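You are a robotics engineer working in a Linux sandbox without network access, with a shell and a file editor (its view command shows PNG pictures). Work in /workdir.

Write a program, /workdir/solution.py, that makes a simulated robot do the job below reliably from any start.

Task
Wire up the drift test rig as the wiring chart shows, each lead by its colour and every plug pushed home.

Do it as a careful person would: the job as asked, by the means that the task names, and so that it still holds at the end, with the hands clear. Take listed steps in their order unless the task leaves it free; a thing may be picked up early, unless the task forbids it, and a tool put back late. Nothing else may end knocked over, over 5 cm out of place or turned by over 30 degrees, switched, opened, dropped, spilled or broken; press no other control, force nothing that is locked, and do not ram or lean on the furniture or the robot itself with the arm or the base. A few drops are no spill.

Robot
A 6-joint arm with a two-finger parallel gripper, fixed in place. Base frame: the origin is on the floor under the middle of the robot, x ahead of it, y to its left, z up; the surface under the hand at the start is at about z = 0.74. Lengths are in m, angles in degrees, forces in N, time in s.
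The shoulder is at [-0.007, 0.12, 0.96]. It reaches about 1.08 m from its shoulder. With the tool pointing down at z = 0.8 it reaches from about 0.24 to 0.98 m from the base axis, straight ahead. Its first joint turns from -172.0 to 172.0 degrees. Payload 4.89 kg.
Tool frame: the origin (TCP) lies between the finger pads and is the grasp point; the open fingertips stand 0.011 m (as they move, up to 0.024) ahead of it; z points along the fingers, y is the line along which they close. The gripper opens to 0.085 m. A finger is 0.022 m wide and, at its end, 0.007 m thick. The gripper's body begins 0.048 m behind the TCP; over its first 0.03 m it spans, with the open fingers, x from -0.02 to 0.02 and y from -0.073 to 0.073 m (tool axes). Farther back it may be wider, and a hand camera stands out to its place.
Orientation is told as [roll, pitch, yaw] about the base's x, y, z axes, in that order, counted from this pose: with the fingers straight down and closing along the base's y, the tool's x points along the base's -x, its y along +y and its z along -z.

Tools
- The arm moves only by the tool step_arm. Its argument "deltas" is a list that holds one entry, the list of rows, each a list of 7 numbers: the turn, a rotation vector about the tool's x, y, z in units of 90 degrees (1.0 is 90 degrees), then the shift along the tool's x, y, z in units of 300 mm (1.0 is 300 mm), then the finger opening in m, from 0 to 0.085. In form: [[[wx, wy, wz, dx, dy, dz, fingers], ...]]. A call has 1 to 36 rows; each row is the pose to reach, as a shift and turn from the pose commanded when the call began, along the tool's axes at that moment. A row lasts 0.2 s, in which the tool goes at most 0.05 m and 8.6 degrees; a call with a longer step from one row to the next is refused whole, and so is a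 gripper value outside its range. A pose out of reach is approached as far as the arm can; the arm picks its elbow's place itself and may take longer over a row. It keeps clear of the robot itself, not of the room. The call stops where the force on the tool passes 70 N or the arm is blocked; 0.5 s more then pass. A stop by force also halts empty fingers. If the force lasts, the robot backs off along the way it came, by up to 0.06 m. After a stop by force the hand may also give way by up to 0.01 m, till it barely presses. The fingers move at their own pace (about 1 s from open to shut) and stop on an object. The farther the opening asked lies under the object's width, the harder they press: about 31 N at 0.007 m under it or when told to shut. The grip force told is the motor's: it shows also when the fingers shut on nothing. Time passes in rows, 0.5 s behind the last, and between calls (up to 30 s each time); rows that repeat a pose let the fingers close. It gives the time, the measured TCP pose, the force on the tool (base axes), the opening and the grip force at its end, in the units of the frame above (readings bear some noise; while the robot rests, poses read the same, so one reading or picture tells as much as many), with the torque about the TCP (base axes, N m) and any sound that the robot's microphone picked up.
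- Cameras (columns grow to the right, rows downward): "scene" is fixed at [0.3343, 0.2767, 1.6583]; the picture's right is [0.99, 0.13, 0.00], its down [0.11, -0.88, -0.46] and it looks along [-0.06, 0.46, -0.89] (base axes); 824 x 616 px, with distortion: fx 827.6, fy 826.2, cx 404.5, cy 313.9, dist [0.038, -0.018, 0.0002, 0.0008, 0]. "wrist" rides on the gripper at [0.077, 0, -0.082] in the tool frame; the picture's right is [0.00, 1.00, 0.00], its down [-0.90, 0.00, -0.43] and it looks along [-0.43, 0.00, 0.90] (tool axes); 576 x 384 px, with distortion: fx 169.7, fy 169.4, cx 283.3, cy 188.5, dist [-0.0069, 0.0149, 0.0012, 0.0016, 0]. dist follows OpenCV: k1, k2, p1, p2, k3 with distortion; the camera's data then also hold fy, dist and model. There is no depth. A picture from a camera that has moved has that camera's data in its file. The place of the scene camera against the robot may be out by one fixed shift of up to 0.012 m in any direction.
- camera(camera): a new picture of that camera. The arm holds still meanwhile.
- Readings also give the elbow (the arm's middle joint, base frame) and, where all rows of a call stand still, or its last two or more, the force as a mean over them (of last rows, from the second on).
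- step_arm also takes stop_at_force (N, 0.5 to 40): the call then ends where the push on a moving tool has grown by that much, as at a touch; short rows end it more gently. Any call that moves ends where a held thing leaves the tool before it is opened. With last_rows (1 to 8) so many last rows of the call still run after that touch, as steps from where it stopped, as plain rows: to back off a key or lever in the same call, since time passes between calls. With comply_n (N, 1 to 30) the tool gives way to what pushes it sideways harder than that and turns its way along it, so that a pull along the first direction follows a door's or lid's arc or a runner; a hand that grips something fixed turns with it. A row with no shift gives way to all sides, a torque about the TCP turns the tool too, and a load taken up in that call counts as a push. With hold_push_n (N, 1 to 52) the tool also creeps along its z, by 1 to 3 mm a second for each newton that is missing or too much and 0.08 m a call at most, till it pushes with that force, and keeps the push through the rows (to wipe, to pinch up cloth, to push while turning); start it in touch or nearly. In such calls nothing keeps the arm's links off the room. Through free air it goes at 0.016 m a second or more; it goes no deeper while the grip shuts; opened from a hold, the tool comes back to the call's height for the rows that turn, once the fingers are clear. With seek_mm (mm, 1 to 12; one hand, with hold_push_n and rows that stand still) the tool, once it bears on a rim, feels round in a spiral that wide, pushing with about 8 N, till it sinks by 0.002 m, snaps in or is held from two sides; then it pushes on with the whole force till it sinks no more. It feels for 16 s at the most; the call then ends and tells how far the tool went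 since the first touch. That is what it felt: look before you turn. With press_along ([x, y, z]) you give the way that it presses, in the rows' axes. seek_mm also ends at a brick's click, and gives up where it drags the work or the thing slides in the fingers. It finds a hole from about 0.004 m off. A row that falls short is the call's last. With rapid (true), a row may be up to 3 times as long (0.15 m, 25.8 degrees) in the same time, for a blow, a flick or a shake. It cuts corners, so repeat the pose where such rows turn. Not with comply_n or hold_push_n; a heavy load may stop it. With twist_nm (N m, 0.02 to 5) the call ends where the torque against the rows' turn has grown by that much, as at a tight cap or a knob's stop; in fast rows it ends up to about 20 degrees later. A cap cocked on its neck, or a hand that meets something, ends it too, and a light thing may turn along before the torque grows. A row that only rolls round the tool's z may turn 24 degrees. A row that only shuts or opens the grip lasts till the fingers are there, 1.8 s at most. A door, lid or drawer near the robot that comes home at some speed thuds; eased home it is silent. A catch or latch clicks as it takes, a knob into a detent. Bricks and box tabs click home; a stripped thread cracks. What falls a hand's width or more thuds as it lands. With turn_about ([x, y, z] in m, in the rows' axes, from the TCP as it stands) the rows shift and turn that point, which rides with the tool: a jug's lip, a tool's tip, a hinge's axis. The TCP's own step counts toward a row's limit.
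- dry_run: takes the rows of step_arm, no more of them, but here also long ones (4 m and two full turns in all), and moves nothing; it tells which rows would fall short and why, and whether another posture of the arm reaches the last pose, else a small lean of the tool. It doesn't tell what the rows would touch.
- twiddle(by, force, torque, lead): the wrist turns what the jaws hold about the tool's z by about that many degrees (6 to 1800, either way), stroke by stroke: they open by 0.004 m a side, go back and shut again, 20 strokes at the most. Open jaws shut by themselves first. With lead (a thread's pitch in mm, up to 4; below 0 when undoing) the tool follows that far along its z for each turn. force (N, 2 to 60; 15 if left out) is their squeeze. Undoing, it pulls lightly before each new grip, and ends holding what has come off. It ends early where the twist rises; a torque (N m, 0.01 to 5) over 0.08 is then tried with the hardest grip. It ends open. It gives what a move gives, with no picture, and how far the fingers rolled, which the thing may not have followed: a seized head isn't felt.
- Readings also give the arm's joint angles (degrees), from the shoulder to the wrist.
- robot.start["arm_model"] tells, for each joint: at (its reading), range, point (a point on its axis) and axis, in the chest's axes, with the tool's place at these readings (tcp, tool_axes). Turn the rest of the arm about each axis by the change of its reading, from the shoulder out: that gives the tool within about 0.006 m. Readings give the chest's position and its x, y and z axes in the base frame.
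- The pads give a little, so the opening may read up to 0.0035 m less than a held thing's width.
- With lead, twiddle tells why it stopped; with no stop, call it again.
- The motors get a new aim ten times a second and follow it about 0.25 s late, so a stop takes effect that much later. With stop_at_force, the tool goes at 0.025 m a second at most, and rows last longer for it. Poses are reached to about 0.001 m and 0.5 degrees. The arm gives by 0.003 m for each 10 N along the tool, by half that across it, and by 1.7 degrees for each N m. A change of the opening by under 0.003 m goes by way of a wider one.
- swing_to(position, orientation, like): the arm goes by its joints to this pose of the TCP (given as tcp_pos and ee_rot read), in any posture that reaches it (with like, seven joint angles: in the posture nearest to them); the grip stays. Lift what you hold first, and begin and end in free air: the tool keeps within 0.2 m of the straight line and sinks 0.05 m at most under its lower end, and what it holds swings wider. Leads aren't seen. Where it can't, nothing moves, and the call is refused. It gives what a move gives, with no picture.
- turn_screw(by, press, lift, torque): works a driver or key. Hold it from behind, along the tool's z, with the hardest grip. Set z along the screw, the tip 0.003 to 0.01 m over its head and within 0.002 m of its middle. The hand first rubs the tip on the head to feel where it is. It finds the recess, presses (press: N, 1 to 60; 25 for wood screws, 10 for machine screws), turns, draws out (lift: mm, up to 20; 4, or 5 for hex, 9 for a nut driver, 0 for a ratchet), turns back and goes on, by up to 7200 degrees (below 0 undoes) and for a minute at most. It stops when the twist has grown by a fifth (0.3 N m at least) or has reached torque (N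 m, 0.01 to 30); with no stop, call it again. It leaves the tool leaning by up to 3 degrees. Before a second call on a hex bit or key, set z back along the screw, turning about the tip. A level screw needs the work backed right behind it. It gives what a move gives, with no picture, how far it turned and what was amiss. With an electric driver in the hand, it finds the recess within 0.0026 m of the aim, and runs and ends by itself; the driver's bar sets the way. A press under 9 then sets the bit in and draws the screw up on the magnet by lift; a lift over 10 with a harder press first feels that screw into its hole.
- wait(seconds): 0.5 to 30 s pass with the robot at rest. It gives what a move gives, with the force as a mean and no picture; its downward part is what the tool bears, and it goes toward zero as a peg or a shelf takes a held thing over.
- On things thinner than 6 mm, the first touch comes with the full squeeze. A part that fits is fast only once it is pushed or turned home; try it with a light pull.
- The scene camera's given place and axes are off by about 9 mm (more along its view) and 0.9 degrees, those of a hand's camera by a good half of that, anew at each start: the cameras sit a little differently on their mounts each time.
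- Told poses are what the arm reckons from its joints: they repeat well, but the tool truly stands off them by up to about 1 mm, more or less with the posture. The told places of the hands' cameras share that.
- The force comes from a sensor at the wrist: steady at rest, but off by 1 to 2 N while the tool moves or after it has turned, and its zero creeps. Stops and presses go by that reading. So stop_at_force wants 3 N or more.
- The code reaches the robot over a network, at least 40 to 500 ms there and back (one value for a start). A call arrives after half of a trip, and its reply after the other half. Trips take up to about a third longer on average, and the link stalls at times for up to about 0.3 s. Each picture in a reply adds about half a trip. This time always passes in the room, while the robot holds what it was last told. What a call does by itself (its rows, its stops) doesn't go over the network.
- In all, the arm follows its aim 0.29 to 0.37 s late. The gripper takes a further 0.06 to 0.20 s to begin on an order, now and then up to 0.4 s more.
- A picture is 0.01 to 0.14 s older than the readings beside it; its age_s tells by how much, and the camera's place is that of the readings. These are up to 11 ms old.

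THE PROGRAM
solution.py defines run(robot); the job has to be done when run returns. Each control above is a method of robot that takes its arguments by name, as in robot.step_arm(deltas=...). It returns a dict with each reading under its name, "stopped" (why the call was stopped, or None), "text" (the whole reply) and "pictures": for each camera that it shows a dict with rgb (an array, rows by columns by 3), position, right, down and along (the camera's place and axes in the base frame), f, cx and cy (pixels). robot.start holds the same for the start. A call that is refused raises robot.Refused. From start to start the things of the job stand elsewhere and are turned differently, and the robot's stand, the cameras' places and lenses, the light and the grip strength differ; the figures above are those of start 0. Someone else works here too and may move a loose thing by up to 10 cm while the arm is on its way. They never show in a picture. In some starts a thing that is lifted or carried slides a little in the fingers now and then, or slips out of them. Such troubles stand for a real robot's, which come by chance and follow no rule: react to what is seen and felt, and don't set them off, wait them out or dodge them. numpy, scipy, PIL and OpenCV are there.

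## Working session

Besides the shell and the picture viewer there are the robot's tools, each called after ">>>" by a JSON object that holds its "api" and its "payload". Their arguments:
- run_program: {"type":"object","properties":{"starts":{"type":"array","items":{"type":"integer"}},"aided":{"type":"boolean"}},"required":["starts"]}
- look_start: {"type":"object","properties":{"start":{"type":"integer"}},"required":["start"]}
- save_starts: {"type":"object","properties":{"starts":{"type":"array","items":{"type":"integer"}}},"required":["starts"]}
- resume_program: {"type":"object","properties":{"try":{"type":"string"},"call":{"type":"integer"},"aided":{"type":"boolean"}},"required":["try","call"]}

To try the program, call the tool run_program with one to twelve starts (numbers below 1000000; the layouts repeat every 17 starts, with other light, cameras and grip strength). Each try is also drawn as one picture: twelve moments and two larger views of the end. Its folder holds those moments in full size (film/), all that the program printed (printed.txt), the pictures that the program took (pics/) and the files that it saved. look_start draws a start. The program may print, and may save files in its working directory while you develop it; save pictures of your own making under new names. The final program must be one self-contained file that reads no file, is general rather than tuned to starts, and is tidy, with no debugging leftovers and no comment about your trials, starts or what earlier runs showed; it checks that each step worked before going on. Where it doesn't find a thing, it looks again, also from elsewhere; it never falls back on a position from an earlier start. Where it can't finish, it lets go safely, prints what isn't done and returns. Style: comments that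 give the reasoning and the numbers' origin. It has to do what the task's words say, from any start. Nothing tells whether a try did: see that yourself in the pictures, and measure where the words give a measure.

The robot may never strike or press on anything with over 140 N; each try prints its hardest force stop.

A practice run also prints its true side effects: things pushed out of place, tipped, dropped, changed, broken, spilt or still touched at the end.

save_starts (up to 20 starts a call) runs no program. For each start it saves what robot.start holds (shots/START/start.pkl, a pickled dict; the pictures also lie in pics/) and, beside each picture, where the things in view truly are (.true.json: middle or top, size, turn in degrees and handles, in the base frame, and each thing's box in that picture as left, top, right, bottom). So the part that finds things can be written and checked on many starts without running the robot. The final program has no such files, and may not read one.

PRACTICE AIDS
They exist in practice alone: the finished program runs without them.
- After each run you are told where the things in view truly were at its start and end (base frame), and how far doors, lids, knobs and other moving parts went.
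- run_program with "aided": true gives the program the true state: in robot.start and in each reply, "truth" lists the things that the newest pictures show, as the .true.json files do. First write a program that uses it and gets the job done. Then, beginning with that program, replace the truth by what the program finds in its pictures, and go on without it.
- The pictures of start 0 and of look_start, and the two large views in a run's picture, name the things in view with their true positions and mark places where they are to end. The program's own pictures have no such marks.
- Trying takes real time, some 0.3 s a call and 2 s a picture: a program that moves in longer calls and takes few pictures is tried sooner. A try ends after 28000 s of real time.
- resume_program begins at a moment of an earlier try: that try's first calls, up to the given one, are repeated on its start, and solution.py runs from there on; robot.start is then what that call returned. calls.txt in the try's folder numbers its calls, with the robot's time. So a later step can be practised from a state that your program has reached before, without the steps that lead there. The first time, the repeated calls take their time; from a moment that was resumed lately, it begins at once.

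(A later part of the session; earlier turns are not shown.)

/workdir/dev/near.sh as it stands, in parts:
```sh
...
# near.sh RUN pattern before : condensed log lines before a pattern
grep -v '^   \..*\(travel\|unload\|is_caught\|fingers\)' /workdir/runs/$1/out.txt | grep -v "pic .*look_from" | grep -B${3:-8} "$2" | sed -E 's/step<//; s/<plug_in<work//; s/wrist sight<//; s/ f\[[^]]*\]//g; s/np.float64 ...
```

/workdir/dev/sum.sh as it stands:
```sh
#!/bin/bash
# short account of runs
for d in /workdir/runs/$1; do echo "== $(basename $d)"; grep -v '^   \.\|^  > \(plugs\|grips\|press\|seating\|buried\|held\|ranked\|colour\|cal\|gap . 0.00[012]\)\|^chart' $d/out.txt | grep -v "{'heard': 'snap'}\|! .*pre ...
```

>>> {"api": "run_program", "payload": {"starts": [100,101,102,103,104,105,106,107,108,109,110,111]}}

```text
start 100: the program ran to its end; ended at 613 s after 322 calls; force stops 0; side effects: none; picture: runs/015_start100/film.png
truly, at the start (base frame, m): red lead middle [0.367, 0.706, 0.743]; red plug middle [0.419, 0.76, 0.746], turned -62.0 degrees; red plug middle [0.441, 0.719, 0.746], turned -62.0 degrees; yellow lead middle [0.521, 0.53, 0.743]; yellow plug middle [0.534, 0.604, 0.746], turned -27.0 degrees; yellow plug middle [0.574, 0.583, 0.746], turned -27.0 degrees; blue lead middle [0.259, 0.732, 0.743]; blue plug middle [0.312, 0.785, 0.746], turned -63.0 degrees; blue plug middle [0.333, 0.744, 0.746], turned -63.0 degrees; black lead middle [0.456, 0.613, 0.743]; black plug middle [0.481, 0.681, 0.746], turned -39.0 degrees; black plug middle [0.517, 0.652, 0.746], turned -39.0 degrees; blue mailer left inner wall middle [0.641, 0.498, 0.741], turned to -0.0 degrees (shut 90.0, open 0.0); blue mailer left front ear middle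 [0.647, 0.372, 0.741], turned to -0.0 degrees (shut 90.0, open 0.0)
truly, at the end (base frame, m): red lead middle [0.441, 0.836, 0.864]; red plug middle [0.474, 0.806, 0.796], turned 134.0 degrees; red plug middle [0.412, 0.868, 0.796], turned 135.0 degrees; yellow lead middle [0.472, 0.815, 0.864]; yellow plug middle [0.499, 0.781, 0.796], turned 135.0 degrees; yellow plug middle [0.438, 0.842, 0.796], turned 136.0 degrees; blue lead middle [0.56, 0.727, 0.864]; blue plug middle [0.589, 0.691, 0.796], turned 135.0 degrees; blue plug middle [0.525, 0.755, 0.796], turned 135.0 degrees; black lead middle [0.592, 0.691, 0.862]; black plug middle [0.63, 0.649, 0.798], turned 136.0 degrees; black plug middle [0.55, 0.73, 0.798], turned 135.0 degrees; blue mailer left inner wall middle [0.641, 0.498, 0.741], turned to -0.0 degrees (shut 90.0, open 0.0); blue mailer left wall top middle [0.668, 0.472, 0.741], turned to -0.0 degrees (shut 90.0, open 0.0); wiring chart middle [0.619, 0.936, 0.873], turned -46.0 degrees; blue mailer left outer wall middle [0.696, 0.444, 0.741], turned to -0.0 degrees (shut 90.0, open 0.0)
truly, parts that move: blue mailer left inner wall turns from 90 (shut) to 0 (open) degrees: -0 at the start, -0 to -0 on the way, -0 at the end; blue mailer left front ear turns from 90 (shut) to 0 (open) degrees: -0 at the start, -0 to -0 on the way, -0 at the end; blue mailer left wall top turns from 90 (shut) to 0 (open) degrees: -0 at the start, -0 to -0 on the way, -0 at the end; blue mailer left outer wall turns from 90 (shut) to 0 (open) degrees: -0 at the start, -0 to -0 on the way, -0 at the end; blue mailer left lid wing turns from 90 (shut) to 0 (open) degrees: 0 at the start, 0 to 0 on the way, 0 at the end; door lever turns from 0 (shut) to 40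 (open) degrees: -0 at the start, -0 to -0 on the way, -0 at the end; blue mailer left back ear turns from 90 (shut) to 0 (open) degrees: 0 at the start, 0 to 0 on the way, 0 at the end; blue mailer lid turns from 90 (shut) to 0 (open) degrees: -0 at the start, -0 to -0 on the way, -0 at the end

start 101: the program ran to its end; ended at 463 s after 295 calls; force stops 0; side effects: none; picture: runs/015_start101/film.png
truly, at the start (base frame, m): red lead middle [0.379, 0.53, 0.743]; red plug middle [0.409, 0.598, 0.746], turned -41.0 degrees; red plug middle [0.443, 0.568, 0.746], turned -41.0 degrees; yellow lead middle [0.519, 0.405, 0.743]; yellow plug middle [0.544, 0.476, 0.746], turned -38.0 degrees; yellow plug middle [0.581, 0.447, 0.746], turned -38.0 degrees; blue lead middle [0.275, 0.643, 0.743]; blue plug middle [0.306, 0.711, 0.746], turned -42.0 degrees; blue plug middle [0.34, 0.68, 0.746], turned -42.0 degrees; black lead middle [0.402, 0.447, 0.743]; black plug middle [0.447, 0.504, 0.746], turned -57.0 degrees; black plug middle [0.472, 0.466, 0.746], turned -57.0 degrees; door lever middle [-0.024, 0.644, 1.021], turned to -0.0 degrees (shut 0.0, open 40.0); door middle [-0.228, 0.44, 0.999], turned to 0.0 degrees (shut 0.0, open 100.0)
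truly, at the end (base frame, m): red lead middle [0.446, 0.698, 0.864]; red plug middle [0.474, 0.665, 0.796], turned 136.0 degrees; red plug middle [0.412, 0.726, 0.796], turned 135.0 degrees; yellow lead middle [0.472, 0.674, 0.864]; yellow plug middle [0.499, 0.639, 0.796], turned 135.0 degrees; yellow plug middle [0.438, 0.701, 0.796], turned 135.0 degrees; blue lead middle [0.561, 0.586, 0.863]; blue plug middle [0.589, 0.549, 0.796], turned 136.0 degrees; blue plug middle [0.525, 0.614, 0.796], turned 135.0 degrees; black lead middle [0.593, 0.551, 0.862]; black plug middle [0.631, 0.508, 0.798], turned 135.0 degrees; black plug middle [0.55, 0.588, 0.798], turned 135.0 degrees; blue mailer left inner wall middle [0.642, 0.357, 0.741], turned to -0.0 degrees (shut 90.0, open 0.0); blue mailer left wall top middle [0.668, 0.33, 0.741], turned to -0.0 degrees (shut 90.0, open 0.0); blue mailer left outer wall middle [0.696, 0.303, 0.741], turned to -0.0 degrees (shut 90.0, open 0.0); blue mailer left front ear middle [0.647, 0.231, 0.741], turned to -0.0 degrees (shut 90.0, open 0.0)
truly, parts that move: door lever turns from 0 (shut) to 40 (open) degrees: -0 at the start, -0 to -0 on the way, -0 at the end; door turns from 0 (shut) to 100 (open) degrees: 0 at the start, 0 to 0 on the way, 0 at the end; blue mailer left inner wall turns from 90 (shut) to 0 (open) degrees: -0 at the start, -0 to -0 on the way, -0 at the end; blue mailer left wall top turns from 90 (shut) to 0 (open) degrees: -0 at the start, -0 to -0 on the way, -0 at the end; blue mailer left outer wall turns from 90 (shut) to 0 (open) degrees: -0 at the start, -0 to -0 on the way, -0 at the end; blue mailer left back ear turns from 90 (shut) to 0 (open) degrees: 0 at the start, 0 to 0 on the way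, 0 at the end; blue mailer left front ear turns from 90 (shut) to 0 (open) degrees: -0 at the start, -0 to -0 on the way, -0 at the end; blue mailer left lid wing turns from 90 (shut) to 0 (open) degrees: 0 at the start, 0 to 0 on the way, 0 at the end

start 102: the program ran to its end; ended at 483 s after 277 calls; force stops 0; side effects: none; picture: runs/015_start102/film.png
truly, at the start (base frame, m): red lead middle [0.238, 0.657, 0.744]; red plug middle [0.283, 0.717, 0.747], turned -56.0 degrees; red plug middle [0.314, 0.672, 0.746], turned -61.0 degrees; yellow lead middle [0.391, 0.518, 0.743]; yellow plug middle [0.433, 0.581, 0.746], turned -52.0 degrees; yellow plug middle [0.461, 0.545, 0.746], turned -52.0 degrees; blue lead middle [0.218, 0.703, 0.745]; blue plug middle [0.227, 0.779, 0.746], turned -24.0 degrees; blue plug middle [0.267, 0.756, 0.746], turned -24.0 degrees; black lead middle [0.288, 0.577, 0.743]; black plug middle [0.333, 0.634, 0.746], turned -57.0 degrees; black plug middle [0.358, 0.596, 0.746], turned -57.0 degrees; blue mailer front wall middle [0.616, 0.26, 0.741], turned to 0.0 degrees (shut 90.0, open 0.0); blue mailer right front ear middle [0.693, 0.184, 0.741], turned to -0.0 degrees (shut 90.0, open 0.0); blue mailer left front ear middle [0.541, 0.337, 0.741], turned to -0.0 degrees (shut 90.0, open 0.0); blue mailer middle [0.677, 0.321, 0.741], turned -45.0 degrees
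truly, at the end (base frame, m): red lead middle [0.339, 0.804, 0.864]; red plug middle [0.368, 0.771, 0.796], turned 135.0 degrees; red plug middle [0.306, 0.832, 0.796], turned 135.0 degrees; yellow lead middle [0.366, 0.78, 0.864]; yellow plug middle [0.393, 0.745, 0.796], turned 135.0 degrees; yellow plug middle [0.332, 0.807, 0.796], turned 134.0 degrees; blue lead middle [0.453, 0.69, 0.864]; blue plug middle [0.483, 0.656, 0.796], turned 135.0 degrees; blue plug middle [0.418, 0.72, 0.796], turned 135.0 degrees; black lead middle [0.489, 0.659, 0.862]; black plug middle [0.525, 0.614, 0.798], turned 135.0 degrees; black plug middle [0.444, 0.694, 0.798], turned 136.0 degrees; blue mailer left inner wall middle [0.535, 0.463, 0.741], turned to -0.0 degrees (shut 90.0, open 0.0); blue mailer left wall top middle [0.562, 0.436, 0.741], turned to -0.0 degrees (shut 90.0, open 0.0); blue mailer left outer wall middle [0.59, 0.409, 0.741], turned to -0.0 degrees (shut 90.0, open 0.0); wiring chart middle [0.534, 0.906, 0.873], turned -43.0 degrees
truly, parts that move: blue mailer front wall turns from 90 (shut) to 0 (open) degrees: 0 at the start, 0 to 0 on the way, 0 at the end; blue mailer right front ear turns from 90 (shut) to 0 (open) degrees: -0 at the start, -0 to -0 on the way, -0 at the end; blue mailer left front ear turns from 90 (shut) to 0 (open) degrees: -0 at the start, -0 to -0 on the way, -0 at the end; blue mailer left inner wall turns from 90 (shut) to 0 (open) degrees: -0 at the start, -0 to -0 on the way, -0 at the end; blue mailer left wall top turns from 90 (shut) to 0 (open) degrees: -0 at the start, -0 to -0 on the way, -0 at the end; blue mailer left outer wall turns from 90 (shut) to 0 (open) degrees: -0 at the start, -0 to -0 on the way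, -0 at the end; door lever turns from 0 (shut) to 40 (open) degrees: -0 at the start, -0 to -0 on the way, -0 at the end; blue mailer left back ear turns from 90 (shut) to 0 (open) degrees: 0 at the start, 0 to 0 on the way, 0 at the end

start 103: the program ran to its end; ended at 514 s after 291 calls; force stops 0; side effects: none; picture: runs/015_start103/film.png
truly, at the start (base frame, m): red lead middle [0.411, 0.664, 0.743]; red plug middle [0.463, 0.718, 0.746], turned -62.0 degrees; red plug middle [0.485, 0.677, 0.746], turned -62.0 degrees; yellow lead middle [0.528, 0.517, 0.743]; yellow plug middle [0.564, 0.582, 0.746], turned -47.0 degrees; yellow plug middle [0.596, 0.548, 0.746], turned -47.0 degrees; blue lead middle [0.325, 0.753, 0.743]; blue plug middle [0.379, 0.805, 0.746], turned -64.0 degrees; blue plug middle [0.399, 0.763, 0.746], turned -64.0 degrees; black lead middle [0.47, 0.586, 0.743]; black plug middle [0.506, 0.65, 0.746], turned -48.0 degrees; black plug middle [0.537, 0.615, 0.746], turned -48.0 degrees; door lever middle [0.012, 0.75, 1.021], turned to -0.0 degrees (shut 0.0, open 40.0); door middle [-0.192, 0.546, 0.999], turned to 0.0 degrees (shut 0.0, open 100.0)
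truly, at the end (base frame, m): red lead middle [0.482, 0.805, 0.864]; red plug middle [0.509, 0.771, 0.796], turned 136.0 degrees; red plug middle [0.448, 0.832, 0.796], turned 136.0 degrees; yellow lead middle [0.507, 0.779, 0.865]; yellow plug middle [0.535, 0.745, 0.796], turned 136.0 degrees; yellow plug middle [0.473, 0.807, 0.796], turned 135.0 degrees; blue lead middle [0.596, 0.691, 0.864]; blue plug middle [0.624, 0.655, 0.796], turned 134.0 degrees; blue plug middle [0.56, 0.72, 0.796], turned 136.0 degrees; black lead middle [0.628, 0.656, 0.862]; black plug middle [0.666, 0.614, 0.798], turned 135.0 degrees; black plug middle [0.585, 0.694, 0.798], turned 136.0 degrees; blue mailer left inner wall middle [0.677, 0.463, 0.741], turned to -0.0 degrees (shut 90.0, open 0.0); blue mailer left wall top middle [0.704, 0.436, 0.741], turned to -0.0 degrees (shut 90.0, open 0.0); blue mailer left outer wall middle [0.731, 0.409, 0.741], turned to -0.0 degrees (shut 90.0, open 0.0); wiring chart middle [0.676, 0.905, 0.873], turned -45.0 degrees
truly, parts that move: door lever turns from 0 (shut) to 40 (open) degrees: -0 at the start, -0 to -0 on the way, -0 at the end; door turns from 0 (shut) to 100 (open) degrees: 0 at the start, 0 to 0 on the way, 0 at the end; blue mailer left inner wall turns from 90 (shut) to 0 (open) degrees: -0 at the start, -0 to -0 on the way, -0 at the end; blue mailer left wall top turns from 90 (shut) to 0 (open) degrees: -0 at the start, -0 to -0 on the way, -0 at the end; blue mailer left outer wall turns from 90 (shut) to 0 (open) degrees: -0 at the start, -0 to -0 on the way, -0 at the end; blue mailer left lid wing turns from 90 (shut) to 0 (open) degrees: 0 at the start, 0 to 0 on the way, 0 at the end; blue mailer left front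 ear turns from 90 (shut) to 0 (open) degrees: -0 at the start, -0 to -0 on the way, -0 at the end; blue mailer left back ear turns from 90 (shut) to 0 (open) degrees: 0 at the start, 0 to 0 on the way, 0 at the end

start 104: the program ran to its end; ended at 529 s after 267 calls; force stops 0; side effects: none; picture: runs/015_start104/film.png
truly, at the start (base frame, m): red lead middle [0.318, 0.569, 0.743]; red plug middle [0.353, 0.634, 0.746], turned -46.0 degrees; red plug middle [0.385, 0.601, 0.746], turned -46.0 degrees; yellow lead middle [0.421, 0.396, 0.743]; yellow plug middle [0.444, 0.467, 0.746], turned -36.0 degrees; yellow plug middle [0.481, 0.44, 0.746], turned -36.0 degrees; blue lead middle [0.261, 0.606, 0.743]; blue plug middle [0.269, 0.68, 0.746], turned -24.0 degrees; blue plug middle [0.311, 0.662, 0.746], turned -24.0 degrees; black lead middle [0.386, 0.517, 0.743]; black plug middle [0.42, 0.581, 0.746], turned -46.0 degrees; black plug middle [0.452, 0.548, 0.746], turned -46.0 degrees; blue mailer left front ear middle [0.611, 0.266, 0.741], turned to -0.0 degrees (shut 90.0, open 0.0); blue mailer left wall top middle [0.633, 0.365, 0.741], turned to -0.0 degrees (shut 90.0, open 0.0); blue mailer left inner wall middle [0.606, 0.392, 0.741], turned to -0.0 degrees (shut 90.0, open 0.0); blue mailer left outer wall middle [0.66, 0.338, 0.741], turned to -0.0 degrees (shut 90.0, open 0.0)
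truly, at the end (base frame, m): red lead middle [0.411, 0.735, 0.864]; red plug middle [0.438, 0.7, 0.796], turned 135.0 degrees; red plug middle [0.377, 0.761, 0.796], turned 134.0 degrees; yellow lead middle [0.436, 0.708, 0.865]; yellow plug middle [0.464, 0.674, 0.796], turned 135.0 degrees; yellow plug middle [0.402, 0.736, 0.796], turned 135.0 degrees; blue lead middle [0.526, 0.622, 0.863]; blue plug middle [0.554, 0.585, 0.796], turned 134.0 degrees; blue plug middle [0.489, 0.649, 0.796], turned 135.0 degrees; black lead middle [0.558, 0.587, 0.862]; black plug middle [0.595, 0.543, 0.798], turned 134.0 degrees; black plug middle [0.515, 0.624, 0.798], turned 135.0 degrees; blue mailer left inner wall middle [0.606, 0.392, 0.741], turned to -0.0 degrees (shut 90.0, open 0.0); blue mailer left wall top middle [0.633, 0.365, 0.741], turned to -0.0 degrees (shut 90.0, open 0.0); blue mailer left outer wall middle [0.66, 0.338, 0.741], turned to -0.0 degrees (shut 90.0, open 0.0); wiring chart middle [0.587, 0.847, 0.873], turned -49.0 degrees
truly, parts that move: blue mailer left front ear turns from 90 (shut) to 0 (open) degrees: -0 at the start, -0 to -0 on the way, -0 at the end; blue mailer left wall top turns from 90 (shut) to 0 (open) degrees: -0 at the start, -0 to -0 on the way, -0 at the end; blue mailer left inner wall turns from 90 (shut) to 0 (open) degrees: -0 at the start, -0 to -0 on the way, -0 at the end; blue mailer left outer wall turns from 90 (shut) to 0 (open) degrees: -0 at the start, -0 to -0 on the way, -0 at the end; blue mailer left back ear turns from 90 (shut) to 0 (open) degrees: 0 at the start, 0 to 0 on the way, 0 at the end; door lever turns from 0 (shut) to 40 (open) degrees: -0 at the start, -0 to -0 on the way, -0 at the end

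start 105: the program ran to its end; ended at 466 s after 261 calls; force stops 0; side effects: none; picture: runs/015_start105/film.png
truly, at the start (base frame, m): red lead middle [0.252, 0.541, 0.743]; red plug middle [0.29, 0.605, 0.746], turned -48.0 degrees; red plug middle [0.321, 0.57, 0.746], turned -48.0 degrees; yellow lead middle [0.368, 0.38, 0.743]; yellow plug middle [0.364, 0.455, 0.746], turned -15.0 degrees; yellow plug middle [0.409, 0.443, 0.746], turned -15.0 degrees; blue lead middle [0.19, 0.603, 0.743]; blue plug middle [0.2, 0.677, 0.746], turned -26.0 degrees; blue plug middle [0.241, 0.657, 0.746], turned -25.0 degrees; black lead middle [0.381, 0.489, 0.743]; black plug middle [0.413, 0.542, 0.746], turned -32.0 degrees; black plug middle [0.451, 0.517, 0.746], turned -32.0 degrees; blue mailer left front ear middle [0.541, 0.266, 0.741], turned to -0.0 degrees (shut 90.0, open 0.0); blue mailer left inner wall middle [0.535, 0.392, 0.741], turned to -0.0 degrees (shut 90.0, open 0.0); blue mailer left wall top middle [0.562, 0.366, 0.741], turned to -0.0 degrees (shut 90.0, open 0.0); blue mailer left outer wall middle [0.59, 0.338, 0.741], turned to -0.0 degrees (shut 90.0, open 0.0)
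truly, at the end (base frame, m): red lead middle [0.34, 0.735, 0.864]; red plug middle [0.367, 0.7, 0.796], turned 136.0 degrees; red plug middle [0.306, 0.762, 0.796], turned 136.0 degrees; yellow lead middle [0.365, 0.707, 0.865]; yellow plug middle [0.393, 0.674, 0.796], turned 136.0 degrees; yellow plug middle [0.332, 0.736, 0.796], turned 135.0 degrees; blue lead middle [0.454, 0.62, 0.864]; blue plug middle [0.483, 0.585, 0.796], turned 135.0 degrees; blue plug middle [0.419, 0.649, 0.796], turned 135.0 degrees; black lead middle [0.491, 0.578, 0.86]; black plug middle [0.524, 0.543, 0.798], turned 135.0 degrees; black plug middle [0.444, 0.623, 0.798], turned 136.0 degrees; blue mailer left inner wall middle [0.535, 0.392, 0.741], turned to -0.0 degrees (shut 90.0, open 0.0); blue mailer left wall top middle [0.562, 0.366, 0.741], turned to -0.0 degrees (shut 90.0, open 0.0); blue mailer left outer wall middle [0.59, 0.338, 0.741], turned to -0.0 degrees (shut 90.0, open 0.0); blue mailer left front ear middle [0.541, 0.266, 0.741], turned to -0.0 degrees (shut 90.0, open 0.0)
truly, parts that move: blue mailer left front ear turns from 90 (shut) to 0 (open) degrees: -0 at the start, -0 to -0 on the way, -0 at the end; blue mailer left inner wall turns from 90 (shut) to 0 (open) degrees: -0 at the start, -0 to -0 on the way, -0 at the end; blue mailer left wall top turns from 90 (shut) to 0 (open) degrees: -0 at the start, -0 to -0 on the way, -0 at the end; blue mailer left outer wall turns from 90 (shut) to 0 (open) degrees: -0 at the start, -0 to -0 on the way, -0 at the end; blue mailer left back ear turns from 90 (shut) to 0 (open) degrees: 0 at the start, 0 to 0 on the way, 0 at the end; blue mailer left lid wing turns from 90 (shut) to 0 (open) degrees: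 0 at the start, 0 to 0 on the way, 0 at the end; door lever turns from 0 (shut) to 40 (open) degrees: -0 at the start, -0 to -0 on the way, -0 at the end

start 106: the program ran to its end; ended at 534 s after 273 calls; force stops 0; side effects: none; picture: runs/015_start106/film.png
truly, at the start (base frame, m): red lead middle [0.444, 0.567, 0.743]; red plug middle [0.501, 0.614, 0.746], turned -68.0 degrees; red plug middle [0.518, 0.572, 0.746], turned -68.0 degrees; yellow lead middle [0.599, 0.451, 0.743]; yellow plug middle [0.648, 0.508, 0.746], turned -59.0 degrees; yellow plug middle [0.672, 0.468, 0.746], turned -59.0 degrees; blue lead middle [0.37, 0.691, 0.743]; blue plug middle [0.43, 0.736, 0.746], turned -71.0 degrees; blue plug middle [0.444, 0.692, 0.746], turned -71.0 degrees; black lead middle [0.518, 0.479, 0.743]; black plug middle [0.551, 0.544, 0.746], turned -45.0 degrees; black plug middle [0.584, 0.511, 0.746], turned -45.0 degrees; door lever middle [0.082, 0.679, 1.021], turned to -0.0 degrees (shut 0.0, open 40.0); door middle [-0.122, 0.475, 0.999], turned to 0.0 degrees (shut 0.0, open 100.0)
truly, at the end (base frame, m): red lead middle [0.553, 0.735, 0.864]; red plug middle [0.58, 0.7, 0.796], turned 135.0 degrees; red plug middle [0.518, 0.762, 0.796], turned 135.0 degrees; yellow lead middle [0.577, 0.708, 0.865]; yellow plug middle [0.605, 0.674, 0.796], turned 136.0 degrees; yellow plug middle [0.544, 0.736, 0.796], turned 135.0 degrees; blue lead middle [0.668, 0.621, 0.863]; blue plug middle [0.695, 0.585, 0.796], turned 135.0 degrees; blue plug middle [0.631, 0.649, 0.796], turned 135.0 degrees; black lead middle [0.699, 0.586, 0.862]; black plug middle [0.737, 0.543, 0.798], turned 136.0 degrees; black plug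 middle [0.656, 0.624, 0.798], turned 135.0 degrees; blue mailer left inner wall middle [0.748, 0.392, 0.741], turned to -0.0 degrees (shut 90.0, open 0.0); blue mailer left wall top middle [0.774, 0.365, 0.741], turned to -0.0 degrees (shut 90.0, open 0.0); blue mailer left outer wall middle [0.802, 0.338, 0.741], turned to -0.0 degrees (shut 90.0, open 0.0); blue mailer left front ear middle [0.753, 0.266, 0.741], turned to -0.0 degrees (shut 90.0, open 0.0)
truly, parts that move: door lever turns from 0 (shut) to 40 (open) degrees: -0 at the start, -0 to -0 on the way, -0 at the end; door turns from 0 (shut) to 100 (open) degrees: 0 at the start, 0 to 0 on the way, 0 at the end; blue mailer left inner wall turns from 90 (shut) to 0 (open) degrees: -0 at the start, -0 to -0 on the way, -0 at the end; blue mailer left wall top turns from 90 (shut) to 0 (open) degrees: -0 at the start, -0 to -0 on the way, -0 at the end; blue mailer left outer wall turns from 90 (shut) to 0 (open) degrees: -0 at the start, -0 to -0 on the way, -0 at the end; blue mailer left front ear turns from 90 (shut) to 0 (open) degrees: -0 at the start, -0 to -0 on the way, -0 at the end; blue mailer left lid wing turns from 90 (shut) to 0 (open) degrees: 0 at the start, 0 to 0 on the way, 0 at the end; blue mailer left back ear turns from 90 (shut) to 0 (open) degrees: 0 at the start, 0 to 0 on the way, 0 at the end

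start 107: the program ran to its end; ended at 664 s after 332 calls; force stops 0; side effects: none; picture: runs/015_start107/film.png
truly, at the start (base frame, m): red lead middle [0.422, 0.516, 0.743]; red plug middle [0.456, 0.582, 0.746], turned -45.0 degrees; red plug middle [0.489, 0.549, 0.746], turned -45.0 degrees; yellow lead middle [0.604, 0.401, 0.743]; yellow plug middle [0.631, 0.471, 0.746], turned -39.0 degrees; yellow plug middle [0.666, 0.442, 0.746], turned -39.0 degrees; blue lead middle [0.375, 0.609, 0.743]; blue plug middle [0.409, 0.675, 0.746], turned -45.0 degrees; blue plug middle [0.442, 0.642, 0.746], turned -45.0 degrees; black lead middle [0.495, 0.493, 0.743]; black plug middle [0.536, 0.554, 0.746], turned -53.0 degrees; black plug middle [0.563, 0.517, 0.746], turned -53.0 degrees; door lever middle [0.047, 0.644, 1.021], turned to -0.0 degrees (shut 0.0, open 40.0); door middle [-0.157, 0.44, 0.999], turned to 0.0 degrees (shut 0.0, open 100.0)
truly, at the end (base frame, m): red lead middle [0.517, 0.698, 0.864]; red plug middle [0.545, 0.665, 0.796], turned 135.0 degrees; red plug middle [0.483, 0.726, 0.796], turned 135.0 degrees; yellow lead middle [0.543, 0.674, 0.864]; yellow plug middle [0.57, 0.639, 0.796], turned 136.0 degrees; yellow plug middle [0.508, 0.701, 0.796], turned 134.0 degrees; blue lead middle [0.632, 0.586, 0.863]; blue plug middle [0.66, 0.549, 0.796], turned 136.0 degrees; blue plug middle [0.595, 0.614, 0.796], turned 134.0 degrees; black lead middle [0.665, 0.552, 0.862]; black plug middle [0.702, 0.508, 0.798], turned 135.0 degrees; black plug middle [0.621, 0.588, 0.798], turned 135.0 degrees; blue mailer left inner wall middle [0.712, 0.357, 0.741], turned to -0.0 degrees (shut 90.0, open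 0.0); blue mailer left wall top middle [0.739, 0.33, 0.741], turned to -0.0 degrees (shut 90.0, open 0.0); blue mailer left outer wall middle [0.767, 0.303, 0.741], turned to -0.0 degrees (shut 90.0, open 0.0); wiring chart middle [0.687, 0.807, 0.873], turned -45.0 degrees
truly, parts that move: door lever turns from 0 (shut) to 40 (open) degrees: -0 at the start, -0 to -0 on the way, -0 at the end; door turns from 0 (shut) to 100 (open) degrees: 0 at the start, 0 to 0 on the way, 0 at the end; blue mailer left inner wall turns from 90 (shut) to 0 (open) degrees: -0 at the start, -0 to -0 on the way, -0 at the end; blue mailer left wall top turns from 90 (shut) to 0 (open) degrees: -0 at the start, -0 to -0 on the way, -0 at the end; blue mailer left outer wall turns from 90 (shut) to 0 (open) degrees: -0 at the start, -0 to -0 on the way, -0 at the end; blue mailer left lid wing turns from 90 (shut) to 0 (open) degrees: 0 at the start, 0 to 0 on the way, 0 at the end; blue mailer left front ear turns from 90 (shut) to 0 (open) degrees: -0 at the start, -0 to -0 on the way, -0 at the end; blue mailer left back ear turns from 90 (shut) to 0 (open) degrees: 0 at the start, 0 to 0 on the way, 0 at the end

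start 108: the program ran to its end; ended at 669 s after 345 calls; force stops 0; side effects: none; picture: runs/015_start108/film.png
truly, at the start (base frame, m): red lead middle [0.296, 0.611, 0.743]; red plug middle [0.325, 0.68, 0.746], turned -40.0 degrees; red plug middle [0.36, 0.65, 0.746], turned -40.0 degrees; yellow lead middle [0.434, 0.412, 0.743]; yellow plug middle [0.424, 0.487, 0.746], turned -10.0 degrees; yellow plug middle [0.469, 0.478, 0.746], turned -10.0 degrees; blue lead middle [0.204, 0.65, 0.743]; blue plug middle [0.229, 0.72, 0.746], turned -38.0 degrees; blue plug middle [0.266, 0.692, 0.746], turned -38.0 degrees; black lead middle [0.353, 0.52, 0.743]; black plug middle [0.359, 0.592, 0.746], turned -23.0 degrees; black plug middle [0.401, 0.574, 0.746], turned -23.0 degrees
truly, at the end (base frame, m): red lead middle [0.373, 0.767, 0.864]; red plug middle [0.403, 0.735, 0.796], turned 135.0 degrees; red plug middle [0.341, 0.797, 0.796], turned 134.0 degrees; yellow lead middle [0.402, 0.745, 0.864]; yellow plug middle [0.429, 0.71, 0.796], turned 135.0 degrees; yellow plug middle [0.367, 0.771, 0.796], turned 134.0 degrees; blue lead middle [0.49, 0.656, 0.864]; blue plug middle [0.518, 0.62, 0.796], turned 135.0 degrees; blue plug middle [0.454, 0.684, 0.796], turned 135.0 degrees; black lead middle [0.522, 0.621, 0.862]; black plug middle [0.56, 0.578, 0.798], turned 137.0 degrees; black plug middle [0.479, 0.659, 0.798], turned 135.0 degrees; blue mailer left inner wall middle [0.571, 0.428, 0.741], turned to -0.0 degrees (shut 90.0, open 0.0); blue mailer left wall top middle [0.598, 0.401, 0.741], turned to -0.0 degrees (shut 90.0, open 0.0); blue mailer left outer wall middle [0.625, 0.373, 0.741], turned to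 -0.0 degrees (shut 90.0, open 0.0); blue mailer left front ear middle [0.576, 0.301, 0.741], turned to -0.0 degrees (shut 90.0, open 0.0)
truly, parts that move: blue mailer left inner wall turns from 90 (shut) to 0 (open) degrees: -0 at the start, -0 to -0 on the way, -0 at the end; blue mailer left wall top turns from 90 (shut) to 0 (open) degrees: -0 at the start, -0 to -0 on the way, -0 at the end; blue mailer left outer wall turns from 90 (shut) to 0 (open) degrees: -0 at the start, -0 to -0 on the way, -0 at the end; blue mailer left back ear turns from 90 (shut) to 0 (open) degrees: 0 at the start, 0 to 0 on the way, 0 at the end; door lever turns from 0 (shut) to 40 (open) degrees: -0 at the start, -0 to -0 on the way, -0 at the end; blue mailer left front ear turns from 90 (shut) to 0 (open) degrees: -0 at the start, -0 to -0 on the way, -0 at the end; blue mailer left lid wing turns from 90 (shut) to 0 (open) degrees: 0 at the start, 0 to 0 on the way, 0 at the end; blue mailer lid turns from 90 (shut) to 0 (open) degrees: -0 at the start, -0 to -0 on the way, -0 at the end

start 109: the program ran to its end; ended at 500 s after 271 calls; force stops 0; side effects: none; picture: runs/015_start109/film.png
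truly, at the start (base frame, m): red lead middle [0.392, 0.568, 0.743]; red plug middle [0.433, 0.63, 0.746], turned -51.0 degrees; red plug middle [0.462, 0.594, 0.746], turned -51.0 degrees; yellow lead middle [0.548, 0.41, 0.743]; yellow plug middle [0.568, 0.482, 0.746], turned -34.0 degrees; yellow plug middle [0.606, 0.457, 0.746], turned -34.0 degrees; blue lead middle [0.329, 0.634, 0.743]; blue plug middle [0.365, 0.699, 0.746], turned -47.0 degrees; blue plug middle [0.396, 0.666, 0.746], turned -47.0 degrees; black lead middle [0.448, 0.497, 0.743]; black plug middle [0.484, 0.56, 0.746], turned -48.0 degrees; black plug middle [0.515, 0.526, 0.746], turned -48.0 degrees; door lever middle [0.012, 0.679, 1.021], turned to -0.0 degrees (shut 0.0, open 40.0); door middle [-0.192, 0.475, 0.999], turned to 0.0 degrees (shut 0.0, open 100.0)
truly, at the end (base frame, m): red lead middle [0.482, 0.735, 0.864]; red plug middle [0.509, 0.7, 0.796], turned 135.0 degrees; red plug middle [0.448, 0.761, 0.796], turned 135.0 degrees; yellow lead middle [0.507, 0.709, 0.865]; yellow plug middle [0.535, 0.675, 0.796], turned 135.0 degrees; yellow plug middle [0.473, 0.736, 0.796], turned 135.0 degrees; blue lead middle [0.596, 0.621, 0.863]; blue plug middle [0.624, 0.585, 0.796], turned 135.0 degrees; blue plug middle [0.56, 0.649, 0.796], turned 135.0 degrees; black lead middle [0.629, 0.586, 0.862]; black plug middle [0.666, 0.543, 0.798], turned 135.0 degrees; black plug middle [0.586, 0.624, 0.798], turned 134.0 degrees; blue mailer left inner wall middle [0.677, 0.392, 0.741], turned to -0.0 degrees (shut 90.0, open 0.0); blue mailer left wall top middle [0.704, 0.365, 0.741], turned to -0.0 degrees (shut 90.0, open 0.0); blue mailer left outer wall middle [0.731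, 0.338, 0.741], turned to -0.0 degrees (shut 90.0, open 0.0); wiring chart middle [0.66, 0.845, 0.873], turned -47.0 degrees
truly, parts that move: door lever turns from 0 (shut) to 40 (open) degrees: -0 at the start, -0 to -0 on the way, -0 at the end; door turns from 0 (shut) to 100 (open) degrees: 0 at the start, 0 to 0 on the way, 0 at the end; blue mailer left inner wall turns from 90 (shut) to 0 (open) degrees: -0 at the start, -0 to -0 on the way, -0 at the end; blue mailer left wall top turns from 90 (shut) to 0 (open) degrees: -0 at the start, -0 to -0 on the way, -0 at the end; blue mailer left outer wall turns from 90 (shut) to 0 (open) degrees: -0 at the start, -0 to -0 on the way, -0 at the end; blue mailer left back ear turns from 90 (shut) to 0 (open) degrees: 0 at the start, 0 to 0 on the way, 0 at the end; blue mailer left front ear turns from 90 (shut) to 0 (open) degrees: -0 at the start, -0 to -0 on the way, -0 at the end; blue mailer left lid wing turns from 90 (shut) to 0 (open) degrees: 0 at the start, 0 to 0 on the way, 0 at the end

start 110: the program ran to its end; ended at 465 s after 280 calls; force stops 0; side effects: none; picture: runs/015_start110/film.png
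truly, at the start (base frame, m): red lead middle [0.312, 0.617, 0.743]; red plug middle [0.343, 0.685, 0.746], turned -42.0 degrees; red plug middle [0.377, 0.654, 0.746], turned -42.0 degrees; yellow lead middle [0.427, 0.466, 0.743]; yellow plug middle [0.45, 0.537, 0.746], turned -36.0 degrees; yellow plug middle [0.487, 0.511, 0.746], turned -36.0 degrees; blue lead middle [0.229, 0.738, 0.743]; blue plug middle [0.284, 0.788, 0.746], turned -66.0 degrees; blue plug middle [0.303, 0.746, 0.746], turned -66.0 degrees; black lead middle [0.356, 0.56, 0.743]; black plug middle [0.398, 0.619, 0.746], turned -54.0 degrees; black plug middle [0.425, 0.581, 0.746], turned -54.0 degrees; blue mailer left front ear middle [0.611, 0.337, 0.741], turned to -0.0 degrees (shut 90.0, open 0.0); blue mailer left inner wall middle [0.606, 0.463, 0.741], turned to -0.0 degrees (shut 90.0, open 0.0); blue mailer left wall top middle [0.633, 0.436, 0.741], turned to -0.0 degrees (shut 90.0, open 0.0); blue mailer left outer wall middle [0.66, 0.409, 0.741], turned to -0.0 degrees (shut 90.0, open 0.0)
truly, at the end (base frame, m): red lead middle [0.411, 0.805, 0.864]; red plug middle [0.438, 0.771, 0.796], turned 136.0 degrees; red plug middle [0.377, 0.832, 0.796], turned 135.0 degrees; yellow lead middle [0.436, 0.778, 0.865]; yellow plug middle [0.464, 0.745, 0.796], turned 135.0 degrees; yellow plug middle [0.402, 0.807, 0.796], turned 135.0 degrees; blue lead middle [0.526, 0.692, 0.863]; blue plug middle [0.554, 0.656, 0.796], turned 134.0 degrees; blue plug middle [0.489, 0.72, 0.796], turned 136.0 degrees; black lead middle [0.559, 0.657, 0.862]; black plug middle [0.595, 0.614, 0.798], turned 135.0 degrees; black plug middle [0.515, 0.694, 0.798], turned 136.0 degrees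; blue mailer left inner wall middle [0.606, 0.463, 0.741], turned to -0.0 degrees (shut 90.0, open 0.0); blue mailer left wall top middle [0.633, 0.436, 0.741], turned to -0.0 degrees (shut 90.0, open 0.0); blue mailer left outer wall middle [0.66, 0.409, 0.741], turned to -0.0 degrees (shut 90.0, open 0.0); wiring chart middle [0.593, 0.909, 0.873], turned -48.0 degrees
truly, parts that move: blue mailer left front ear turns from 90 (shut) to 0 (open) degrees: -0 at the start, -0 to -0 on the way, -0 at the end; blue mailer left inner wall turns from 90 (shut) to 0 (open) degrees: -0 at the start, -0 to -0 on the way, -0 at the end; blue mailer left wall top turns from 90 (shut) to 0 (open) degrees: -0 at the start, -0 to -0 on the way, -0 at the end; blue mailer left outer wall turns from 90 (shut) to 0 (open) degrees: -0 at the start, -0 to -0 on the way, -0 at the end; blue mailer left back ear turns from 90 (shut) to 0 (open) degrees: 0 at the start, 0 to 0 on the way, 0 at the end; door lever turns from 0 (shut) to 40 (open) degrees: -0 at the start, -0 to -0 on the way, -0 at the end; blue mailer left lid wing turns from 90 (shut) to 0 (open) degrees: 0 at the start, 0 to 0 on the way, 0 at the end; blue mailer lid turns from 90 (shut) to 0 (open) degrees: -0 at the start, -0 to -0 on the way, -0 at the end

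start 111: the program ran to its end; ended at 468 s after 269 calls; force stops 0; side effects: none; picture: runs/015_start111/film.png
truly, at the start (base frame, m): red lead middle [0.32, 0.611, 0.743]; red plug middle [0.358, 0.675, 0.746], turned -48.0 degrees; red plug middle [0.389, 0.641, 0.746], turned -48.0 degrees; yellow lead middle [0.373, 0.429, 0.742]; yellow plug middle [0.405, 0.497, 0.746], turned -43.0 degrees; yellow plug middle [0.438, 0.466, 0.746], turned -43.0 degrees; blue lead middle [0.207, 0.674, 0.743]; blue plug middle [0.258, 0.729, 0.746], turned -60.0 degrees; blue plug middle [0.28, 0.689, 0.746], turned -60.0 degrees; black lead middle [0.406, 0.531, 0.743]; black plug middle [0.44, 0.588, 0.746], turned -38.0 degrees; black plug middle [0.476, 0.56, 0.746], turned -38.0 degrees; blue mailer left inner wall middle [0.571, 0.428, 0.741], turned to -0.0 degrees (shut 90.0, open 0.0); blue mailer left front ear middle [0.576, 0.301, 0.741], turned to -0.0 degrees (shut 90.0, open 0.0); blue mailer left wall top middle [0.598, 0.401, 0.741], turned to -0.0 degrees (shut 90.0, open 0.0); blue mailer left outer wall middle [0.625, 0.373, 0.741], turned to -0.0 degrees (shut 90.0, open 0.0)
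truly, at the end (base frame, m): red lead middle [0.376, 0.77, 0.864]; red plug middle [0.403, 0.735, 0.796], turned 136.0 degrees; red plug middle [0.341, 0.797, 0.796], turned 134.0 degrees; yellow lead middle [0.4, 0.742, 0.865]; yellow plug middle [0.428, 0.71, 0.796], turned 135.0 degrees; yellow plug middle [0.367, 0.771, 0.796], turned 135.0 degrees; blue lead middle [0.49, 0.656, 0.864]; blue plug middle [0.518, 0.62, 0.796], turned 135.0 degrees; blue plug middle [0.454, 0.684, 0.796], turned 136.0 degrees; black lead middle [0.527, 0.617, 0.86]; black plug middle [0.56, 0.578, 0.798], turned 135.0 degrees; black plug middle [0.479, 0.659, 0.798], turned 135.0 degrees; blue mailer left inner wall middle [0.571, 0.428, 0.741], turned to -0.0 degrees (shut 90.0, open 0.0); blue mailer left wall top middle [0.598, 0.401, 0.741], turned to -0.0 degrees (shut 90.0, open 0.0); blue mailer left outer wall middle [0.625, 0.373, 0.741], turned to -0.0 degrees (shut 90.0, open 0.0); wiring chart middle [0.557, 0.878, 0.873], turned -43.0 degrees
truly, parts that move: blue mailer left inner wall turns from 90 (shut) to 0 (open) degrees: -0 at the start, -0 to -0 on the way, -0 at the end; blue mailer left front ear turns from 90 (shut) to 0 (open) degrees: -0 at the start, -0 to -0 on the way, -0 at the end; blue mailer left wall top turns from 90 (shut) to 0 (open) degrees: -0 at the start, -0 to -0 on the way, -0 at the end; blue mailer left outer wall turns from 90 (shut) to 0 (open) degrees: -0 at the start, -0 to -0 on the way, -0 at the end; blue mailer left lid wing turns from 90 (shut) to 0 (open) degrees: 0 at the start, 0 to 0 on the way, 0 at the end; blue mailer left back ear turns from 90 (shut) to 0 (open) degrees: 0 at the start, 0 to 0 on the way, 0 at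 the end; blue mailer lid turns from 90 (shut) to 0 (open) degrees: -0 at the start, -0 to -0 on the way, -0 at the end
```

```bash
cd /workdir; dev/sum.sh '015*' | sed 's/ hov[0-4]; //g'
```

```text
== 015_start100
 hov;  hov;  hov;  hov;  hovC; 
trying again: the red plug does not snap into L 1
  ! #62 put_down<free_hand F[0.1, 0.2, 2.8] w0.012 the force on the tool changed by as much as was ask 
 hov; OK yellow L 2;  hov; OK yellow Y;  hov; OK blue OUT;  hov; OK blue L 3;  hov; OK red X;  hov; OK red L 1;  hov; OK black L 5 V;  hov; OK black PS 5 V; 
done: all eight plugs are home, as the chart shows
real 803 cpu 41
== 015_start101
 hov;  hov;  hov; OK yellow L 2;  hov; OK yellow Y;  hov; OK blue OUT;  hov; OK blue L 3;  hov; OK red X; 
trying again: the red plug has left the fingers
 hov; OK red L 1;  hov; OK black PS 5 V;  hov; OK black L 5 V; 
done: all eight plugs are home, as the chart shows
real 654 cpu 36
== 015_start102
 hov; OK yellow L 2;  hov;  hov;  hov; OK yellow Y;  hov; OK black PS 5 V;  hov; OK black L 5 V;  hov; OK blue OUT;  hov; OK blue L 3;  hov; OK red L 1;  hov; OK red X; 
done: all eight plugs are home, as the chart shows
real 646 cpu 35
== 015_start103
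 hov; OK red L 1;  hov; OK red X;  hov; OK blue L 3;  hov; OK blue OUT;  hov; OK yellow Y;  hov; OK yellow L 2;  hov; OK black PS 5 V; 
trying again: the black plug has left the fingers
 hov; OK black L 5 V; 
done: all eight plugs are home, as the chart shows
real 729 cpu 40
== 015_start104
 hov; OK red L 1;  hov; OK red X;  hov; OK yellow Y;  hov; OK yellow L 2;  hov; OK blue L 3;  hov; OK blue OUT;  hov; OK black PS 5 V;  hov; OK black L 5 V; 
done: all eight plugs are home, as the chart shows
real 686 cpu 32
== 015_start105
 hov; OK red L 1;  hov; OK red X;  hov; OK yellow Y;  hov; OK yellow L 2;  hov; OK blue L 3;  hov; OK blue OUT;  hov; OK black PS 5 V;  hov; OK black L 5 V; 
done: all eight plugs are home, as the chart shows
real 643 cpu 36
== 015_start106
 hov; OK red L 1;  hov; OK red X;  hov; OK blue L 3;  hov; OK blue OUT;  hov; OK yellow Y;  hov; OK yellow L 2;  hov; OK black L 5 V;  hov; OK black PS 5 V; 
done: all eight plugs are home, as the chart shows
real 699 cpu 33
== 015_start107
 hov; OK yellow L 2;  hov;  hov;  hov;  hov;  hov;  hov;  hov;  hov;  hov; 
trying again: the yellow plug does not find the hole of Y
 hov; OK yellow Y;  hov; OK blue OUT;  hov; OK blue L 3;  hov; OK red X;  hov; OK red L 1;  hov; OK black L 5 V;  hov; OK black PS 5 V; 
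done: all eight plugs are home, as the chart shows
real 835 cpu 43
== 015_start108
 hov; OK blue OUT;  hov; OK blue L 3;  hov;  hov;  hov;  hov;  hov;  hov;  hov;  hov;  hov; 
trying again: the red plug does not find the hole of L 1
 hov; OK yellow L 2;  hov;  hov; OK yellow Y;  hov; OK black L 5 V;  hov; OK black PS 5 V;  hov;  hov;  hov; OK red L 1;  hov; OK red X; 
done: all eight plugs are home, as the chart shows
real 881 cpu 40
== 015_start109
 hov; OK red L 1;  hov; OK red X;  hov; OK yellow L 2;  hov; OK yellow Y;  hov; OK blue OUT;  hov; OK blue L 3;  hov; OK black L 5 V;  hov; OK black PS 5 V; 
done: all eight plugs are home, as the chart shows
real 710 cpu 36
== 015_start110
 hov; OK red L 1;  hov; OK red X;  hov;  hov; OK yellow Y;  hov; OK yellow L 2;  hov; OK blue L 3;  hov;  hov; OK blue OUT;  hov; OK black PS 5 V;  hov; OK black L 5 V; 
done: all eight plugs are home, as the chart shows
real 664 cpu 35
== 015_start111
 hov; OK red L 1;  hov; OK red X;  hov; OK yellow Y;  hov; OK yellow L 2;  hov; OK blue OUT;  hov; OK blue L 3;  hov; OK black L 5 V;  hov; OK black PS 5 V; 
done: all eight plugs are home, as the chart shows
real 669 cpu 35
```

View /workdir/runs/015_start108/film.png

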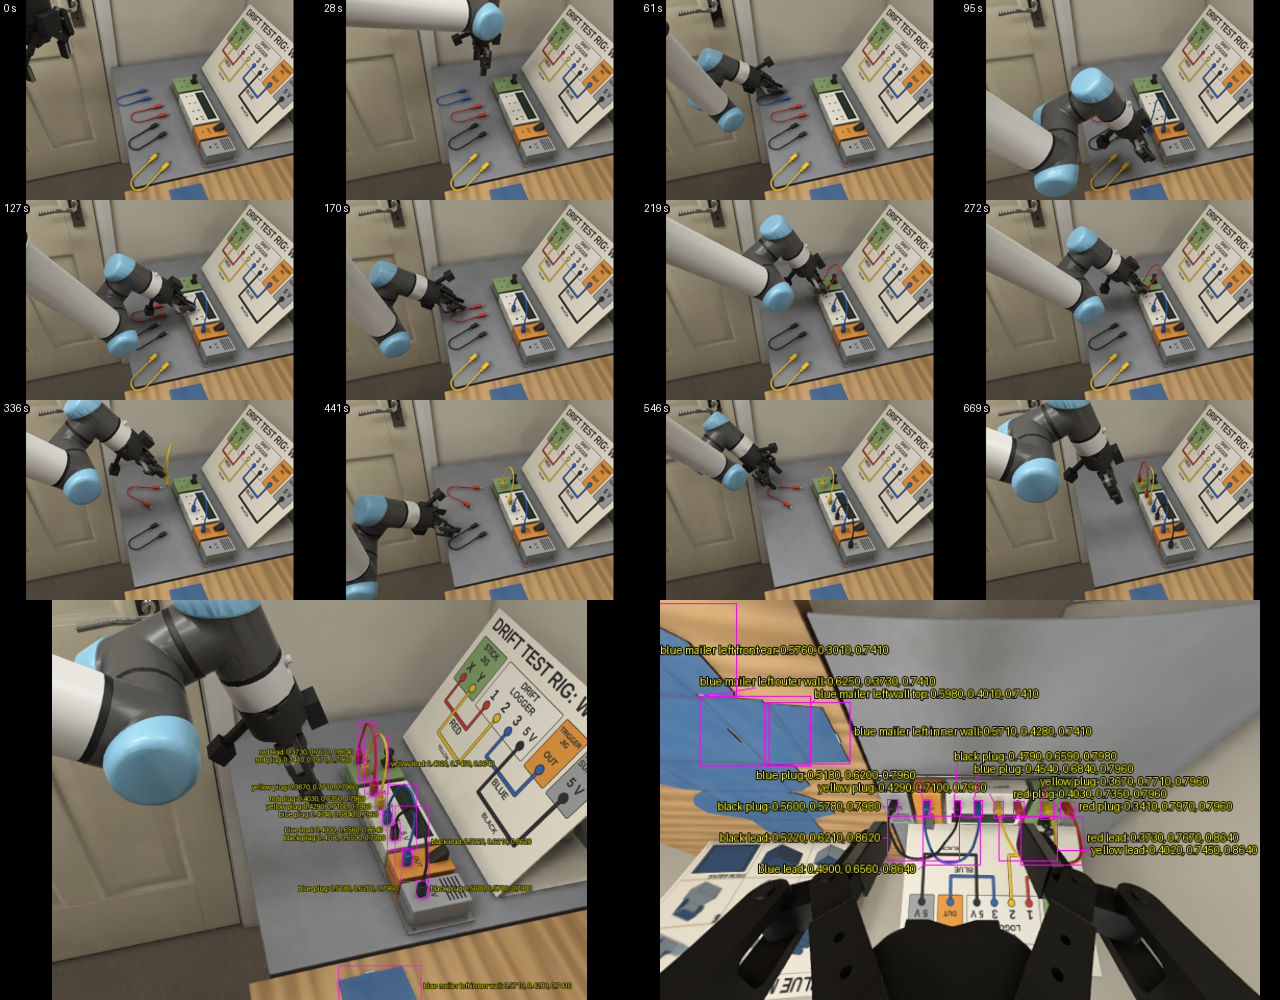

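```bash
cd /workdir && for r in 100 107 108; do echo == $r; grep -n "pic .*check_colour\|trying again\|> hover\|> press\|> held\|> caught\|> grips" runs/015_start$r/out.txt | grep -B24 "trying again" | sed -E 's/np.float64//g; s/  +/ /g' | cut -c1-150 | tac | sed '/> grips/q' | tac; done
```

```text
== 100
42: > grips [cost 0.4 slant 40 op 0.024 att [163. 0. 50.]] 
47: > held Held(colour='red', tip=array([0.013 , 0. , 0.0457]), slant=(40.09964609258911)) 
51: . #34 pic 13 wrist sight<check_colour<plug_in<work
55: > hover [0.0005 0.0003 0.0025] [ 0.283 -0.4242 0.3 ] 
57: > press [ 0.0006 -0.0869 -0.0005] [-0.0707 0.0707 0.8 ] 
61: > hover [0.0002 0. 0.0026] [ 0.4952 -0.6362 0.1 ] 
63: > press [ 0.0008 -0.0873 -0.0017] [ 0.1415 -0.2828 1.3 ] 
67: > hover [-0.0004 -0. 0.0025] [-0.0001 0.2828 -0.2 ] 
69: > press [ 0. -0.0871 -0.0006] [0.3535 0.0708 1.2 ] 
73: > hover [-0. -0.0002 0.0029] [-0.2121 -0.0708 0.6 ] 
75: > press [ 0.0009 -0.087 -0.0041] [-0.4956 1.6262 12.5 ] 
77: > press [ 0.0051 -0.0873 -0.0068] [ 7.2125 -0.1387 28. ] 
85: > caught [[ 0.481 -0.3392 -0.12 ]; [ 0.3466 -0.2049 -0.37 ]; [ 0.1486 -0.403 -0.3 ]] 
87:trying again: the red plug does not snap into logger 1
== 107
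88: > grips [cost 4.2 slant 48 op 0.024 att [ 3. -13. -32.]] 
93: > held Held(colour='yellow', tip=array([0.0168, 0. , 0.0438]), slant=(47.78475414225525)) 
96: . #64 pic 20 wrist sight<check_colour<plug_in<work
100: > hover [0.0003 0.0008 0.0036] [-0.0708 -0.0707 -0.4 ] 
102: > press [ 0.0015 -0.0354 0.0018] [ 1.1313 -0.1423 1.3 ] 
106: > hover [ 0.0002 -0.0002 0.003 ] [-0.4957 -0.9188 -0.2 ] 
108: > press [ 0.0008 -0.0361 -0.0007] [ 1.2725 -0.4253 2.3 ] 
112: > hover [ 0.0002 -0.0004 0.0029] [-0.2831 -0.2826 0.3 ] 
114: > press [ 0.0008 -0.0361 -0.0002] [ 1.3433 -0.2132 1. ] 
118: > hover [0.0009 0.0003 0.0037] [-0.6371 -0.9187 0. ] 
120: > press [ 0.0021 -0.0359 -0.0026] [ 0.8478 -0.8492 0.9 ] 
124: > hover [ 0.0003 -0.0006 0.0024] [-0.2123 -0.212 0.4 ] 
126: > press [ 0.0005 -0.036 -0.001 ] [-0.7776 0.2128 1.4 ] 
130: > hover [-0. -0.0003 0.0031] [-0.1406 0.9901 0.4 ] 
132: > press [ 0.0006 -0.036 -0.001 ] [ 1.0605 -0.213 1.7 ] 
136: > hover [0.0002 0.0002 0.0029] [ 0.1406 -0.9901 0.1 ] 
138: > press [ 0.0005 -0.0357 -0.0012] [0.3538 0.3533 0.5 ] 
142: > hover [ 0.0005 -0.0004 0.0023] [-0.5655 0.2833 -0.2 ] 
144: > press [ 0.0004 -0.0364 -0.0005] [ 1.0603 -0.4958 1.7 ] 
148: > hover [ 0.0002 -0.0002 0.0035] [-0.9197 -0.6357 0.9 ] 
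150: > press [ 0.001 -0.0364 -0.0006] [-0.3535 0.071 0.9 ] 
152:trying again: the yellow plug does not find the hole of stick jig Y
== 108
132: > grips [cost 0.4 slant 40 op 0.024 att [-175. -0. 50.]] 
137: > held Held(colour='red', tip=array([0.0124, 0. , 0.0463]), slant=(39.900163309331624)) 
142: . #96 pic 28 wrist sight<check_colour<plug_in<work
146: > hover [-0.0004 0.0002 0.0029] [ 0.1412 -0.4243 0.6 ] 
148: > press [ 0.0009 -0.0872 0.0005] [1.1315 0.2822 1.6 ] 
152: > hover [ 0. -0.0002 0.0024] [-0.3534 0.3538 0.3 ] 
154: > press [ 0.0016 -0.0873 -0.0014] [0.495 0.0704 1.2 ] 
158: > hover [-0.0001 0.0001 0.0034] [-0.3536 -0.0705 0.7 ] 
160: > press [ 0.0003 -0.0867 -0.0005] [ 0.9899 -0.0006 2. ] 
164: > hover [ 0.0001 -0.0001 0.0027] [0.0002 0.2828 0.7 ] 
166: > press [ 0.0011 -0.0871 -0.0039] [ 0.8481 -0.7076 13.2 ] 
172: > hover [-0.0003 0.0003 0.0033] [-0.6364 0.0711 -0.2 ] 
174: > press [ 0.0003 -0.0867 -0.0012] [0.2123 0.212 1.1 ] 
178: > hover [-0.0007 0.0001 0.0035] [ 0.0707 -0.0708 0.3 ] 
180: > press [ 0.0009 -0.0869 -0.002 ] [-0.2126 -0.7777 1.3 ] 
184: > hover [ 0.0004 -0.0003 0.0032] [-0.0003 -0.5657 0.9 ] 
186: > press [ 0.0016 -0.087 -0.002 ] [0.7073 0.2824 1.1 ] 
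190: > hover [-0.0004 0.0005 0.0028] [-0.0707 0.0708 0.3 ] 
192: > press [ 0.0004 -0.0865 -0.0013] [ 0.9191 -0.2127 1.1 ] 
196: > hover [-0.0004 0.0002 0.0041] [-0.0703 0.6364 0.2 ] 
198: > press [-0.0001 -0.0867 -0.0016] [ 1.2727 -0.1421 2.1 ] 
200:trying again: the red plug does not find the hole of logger 1
```

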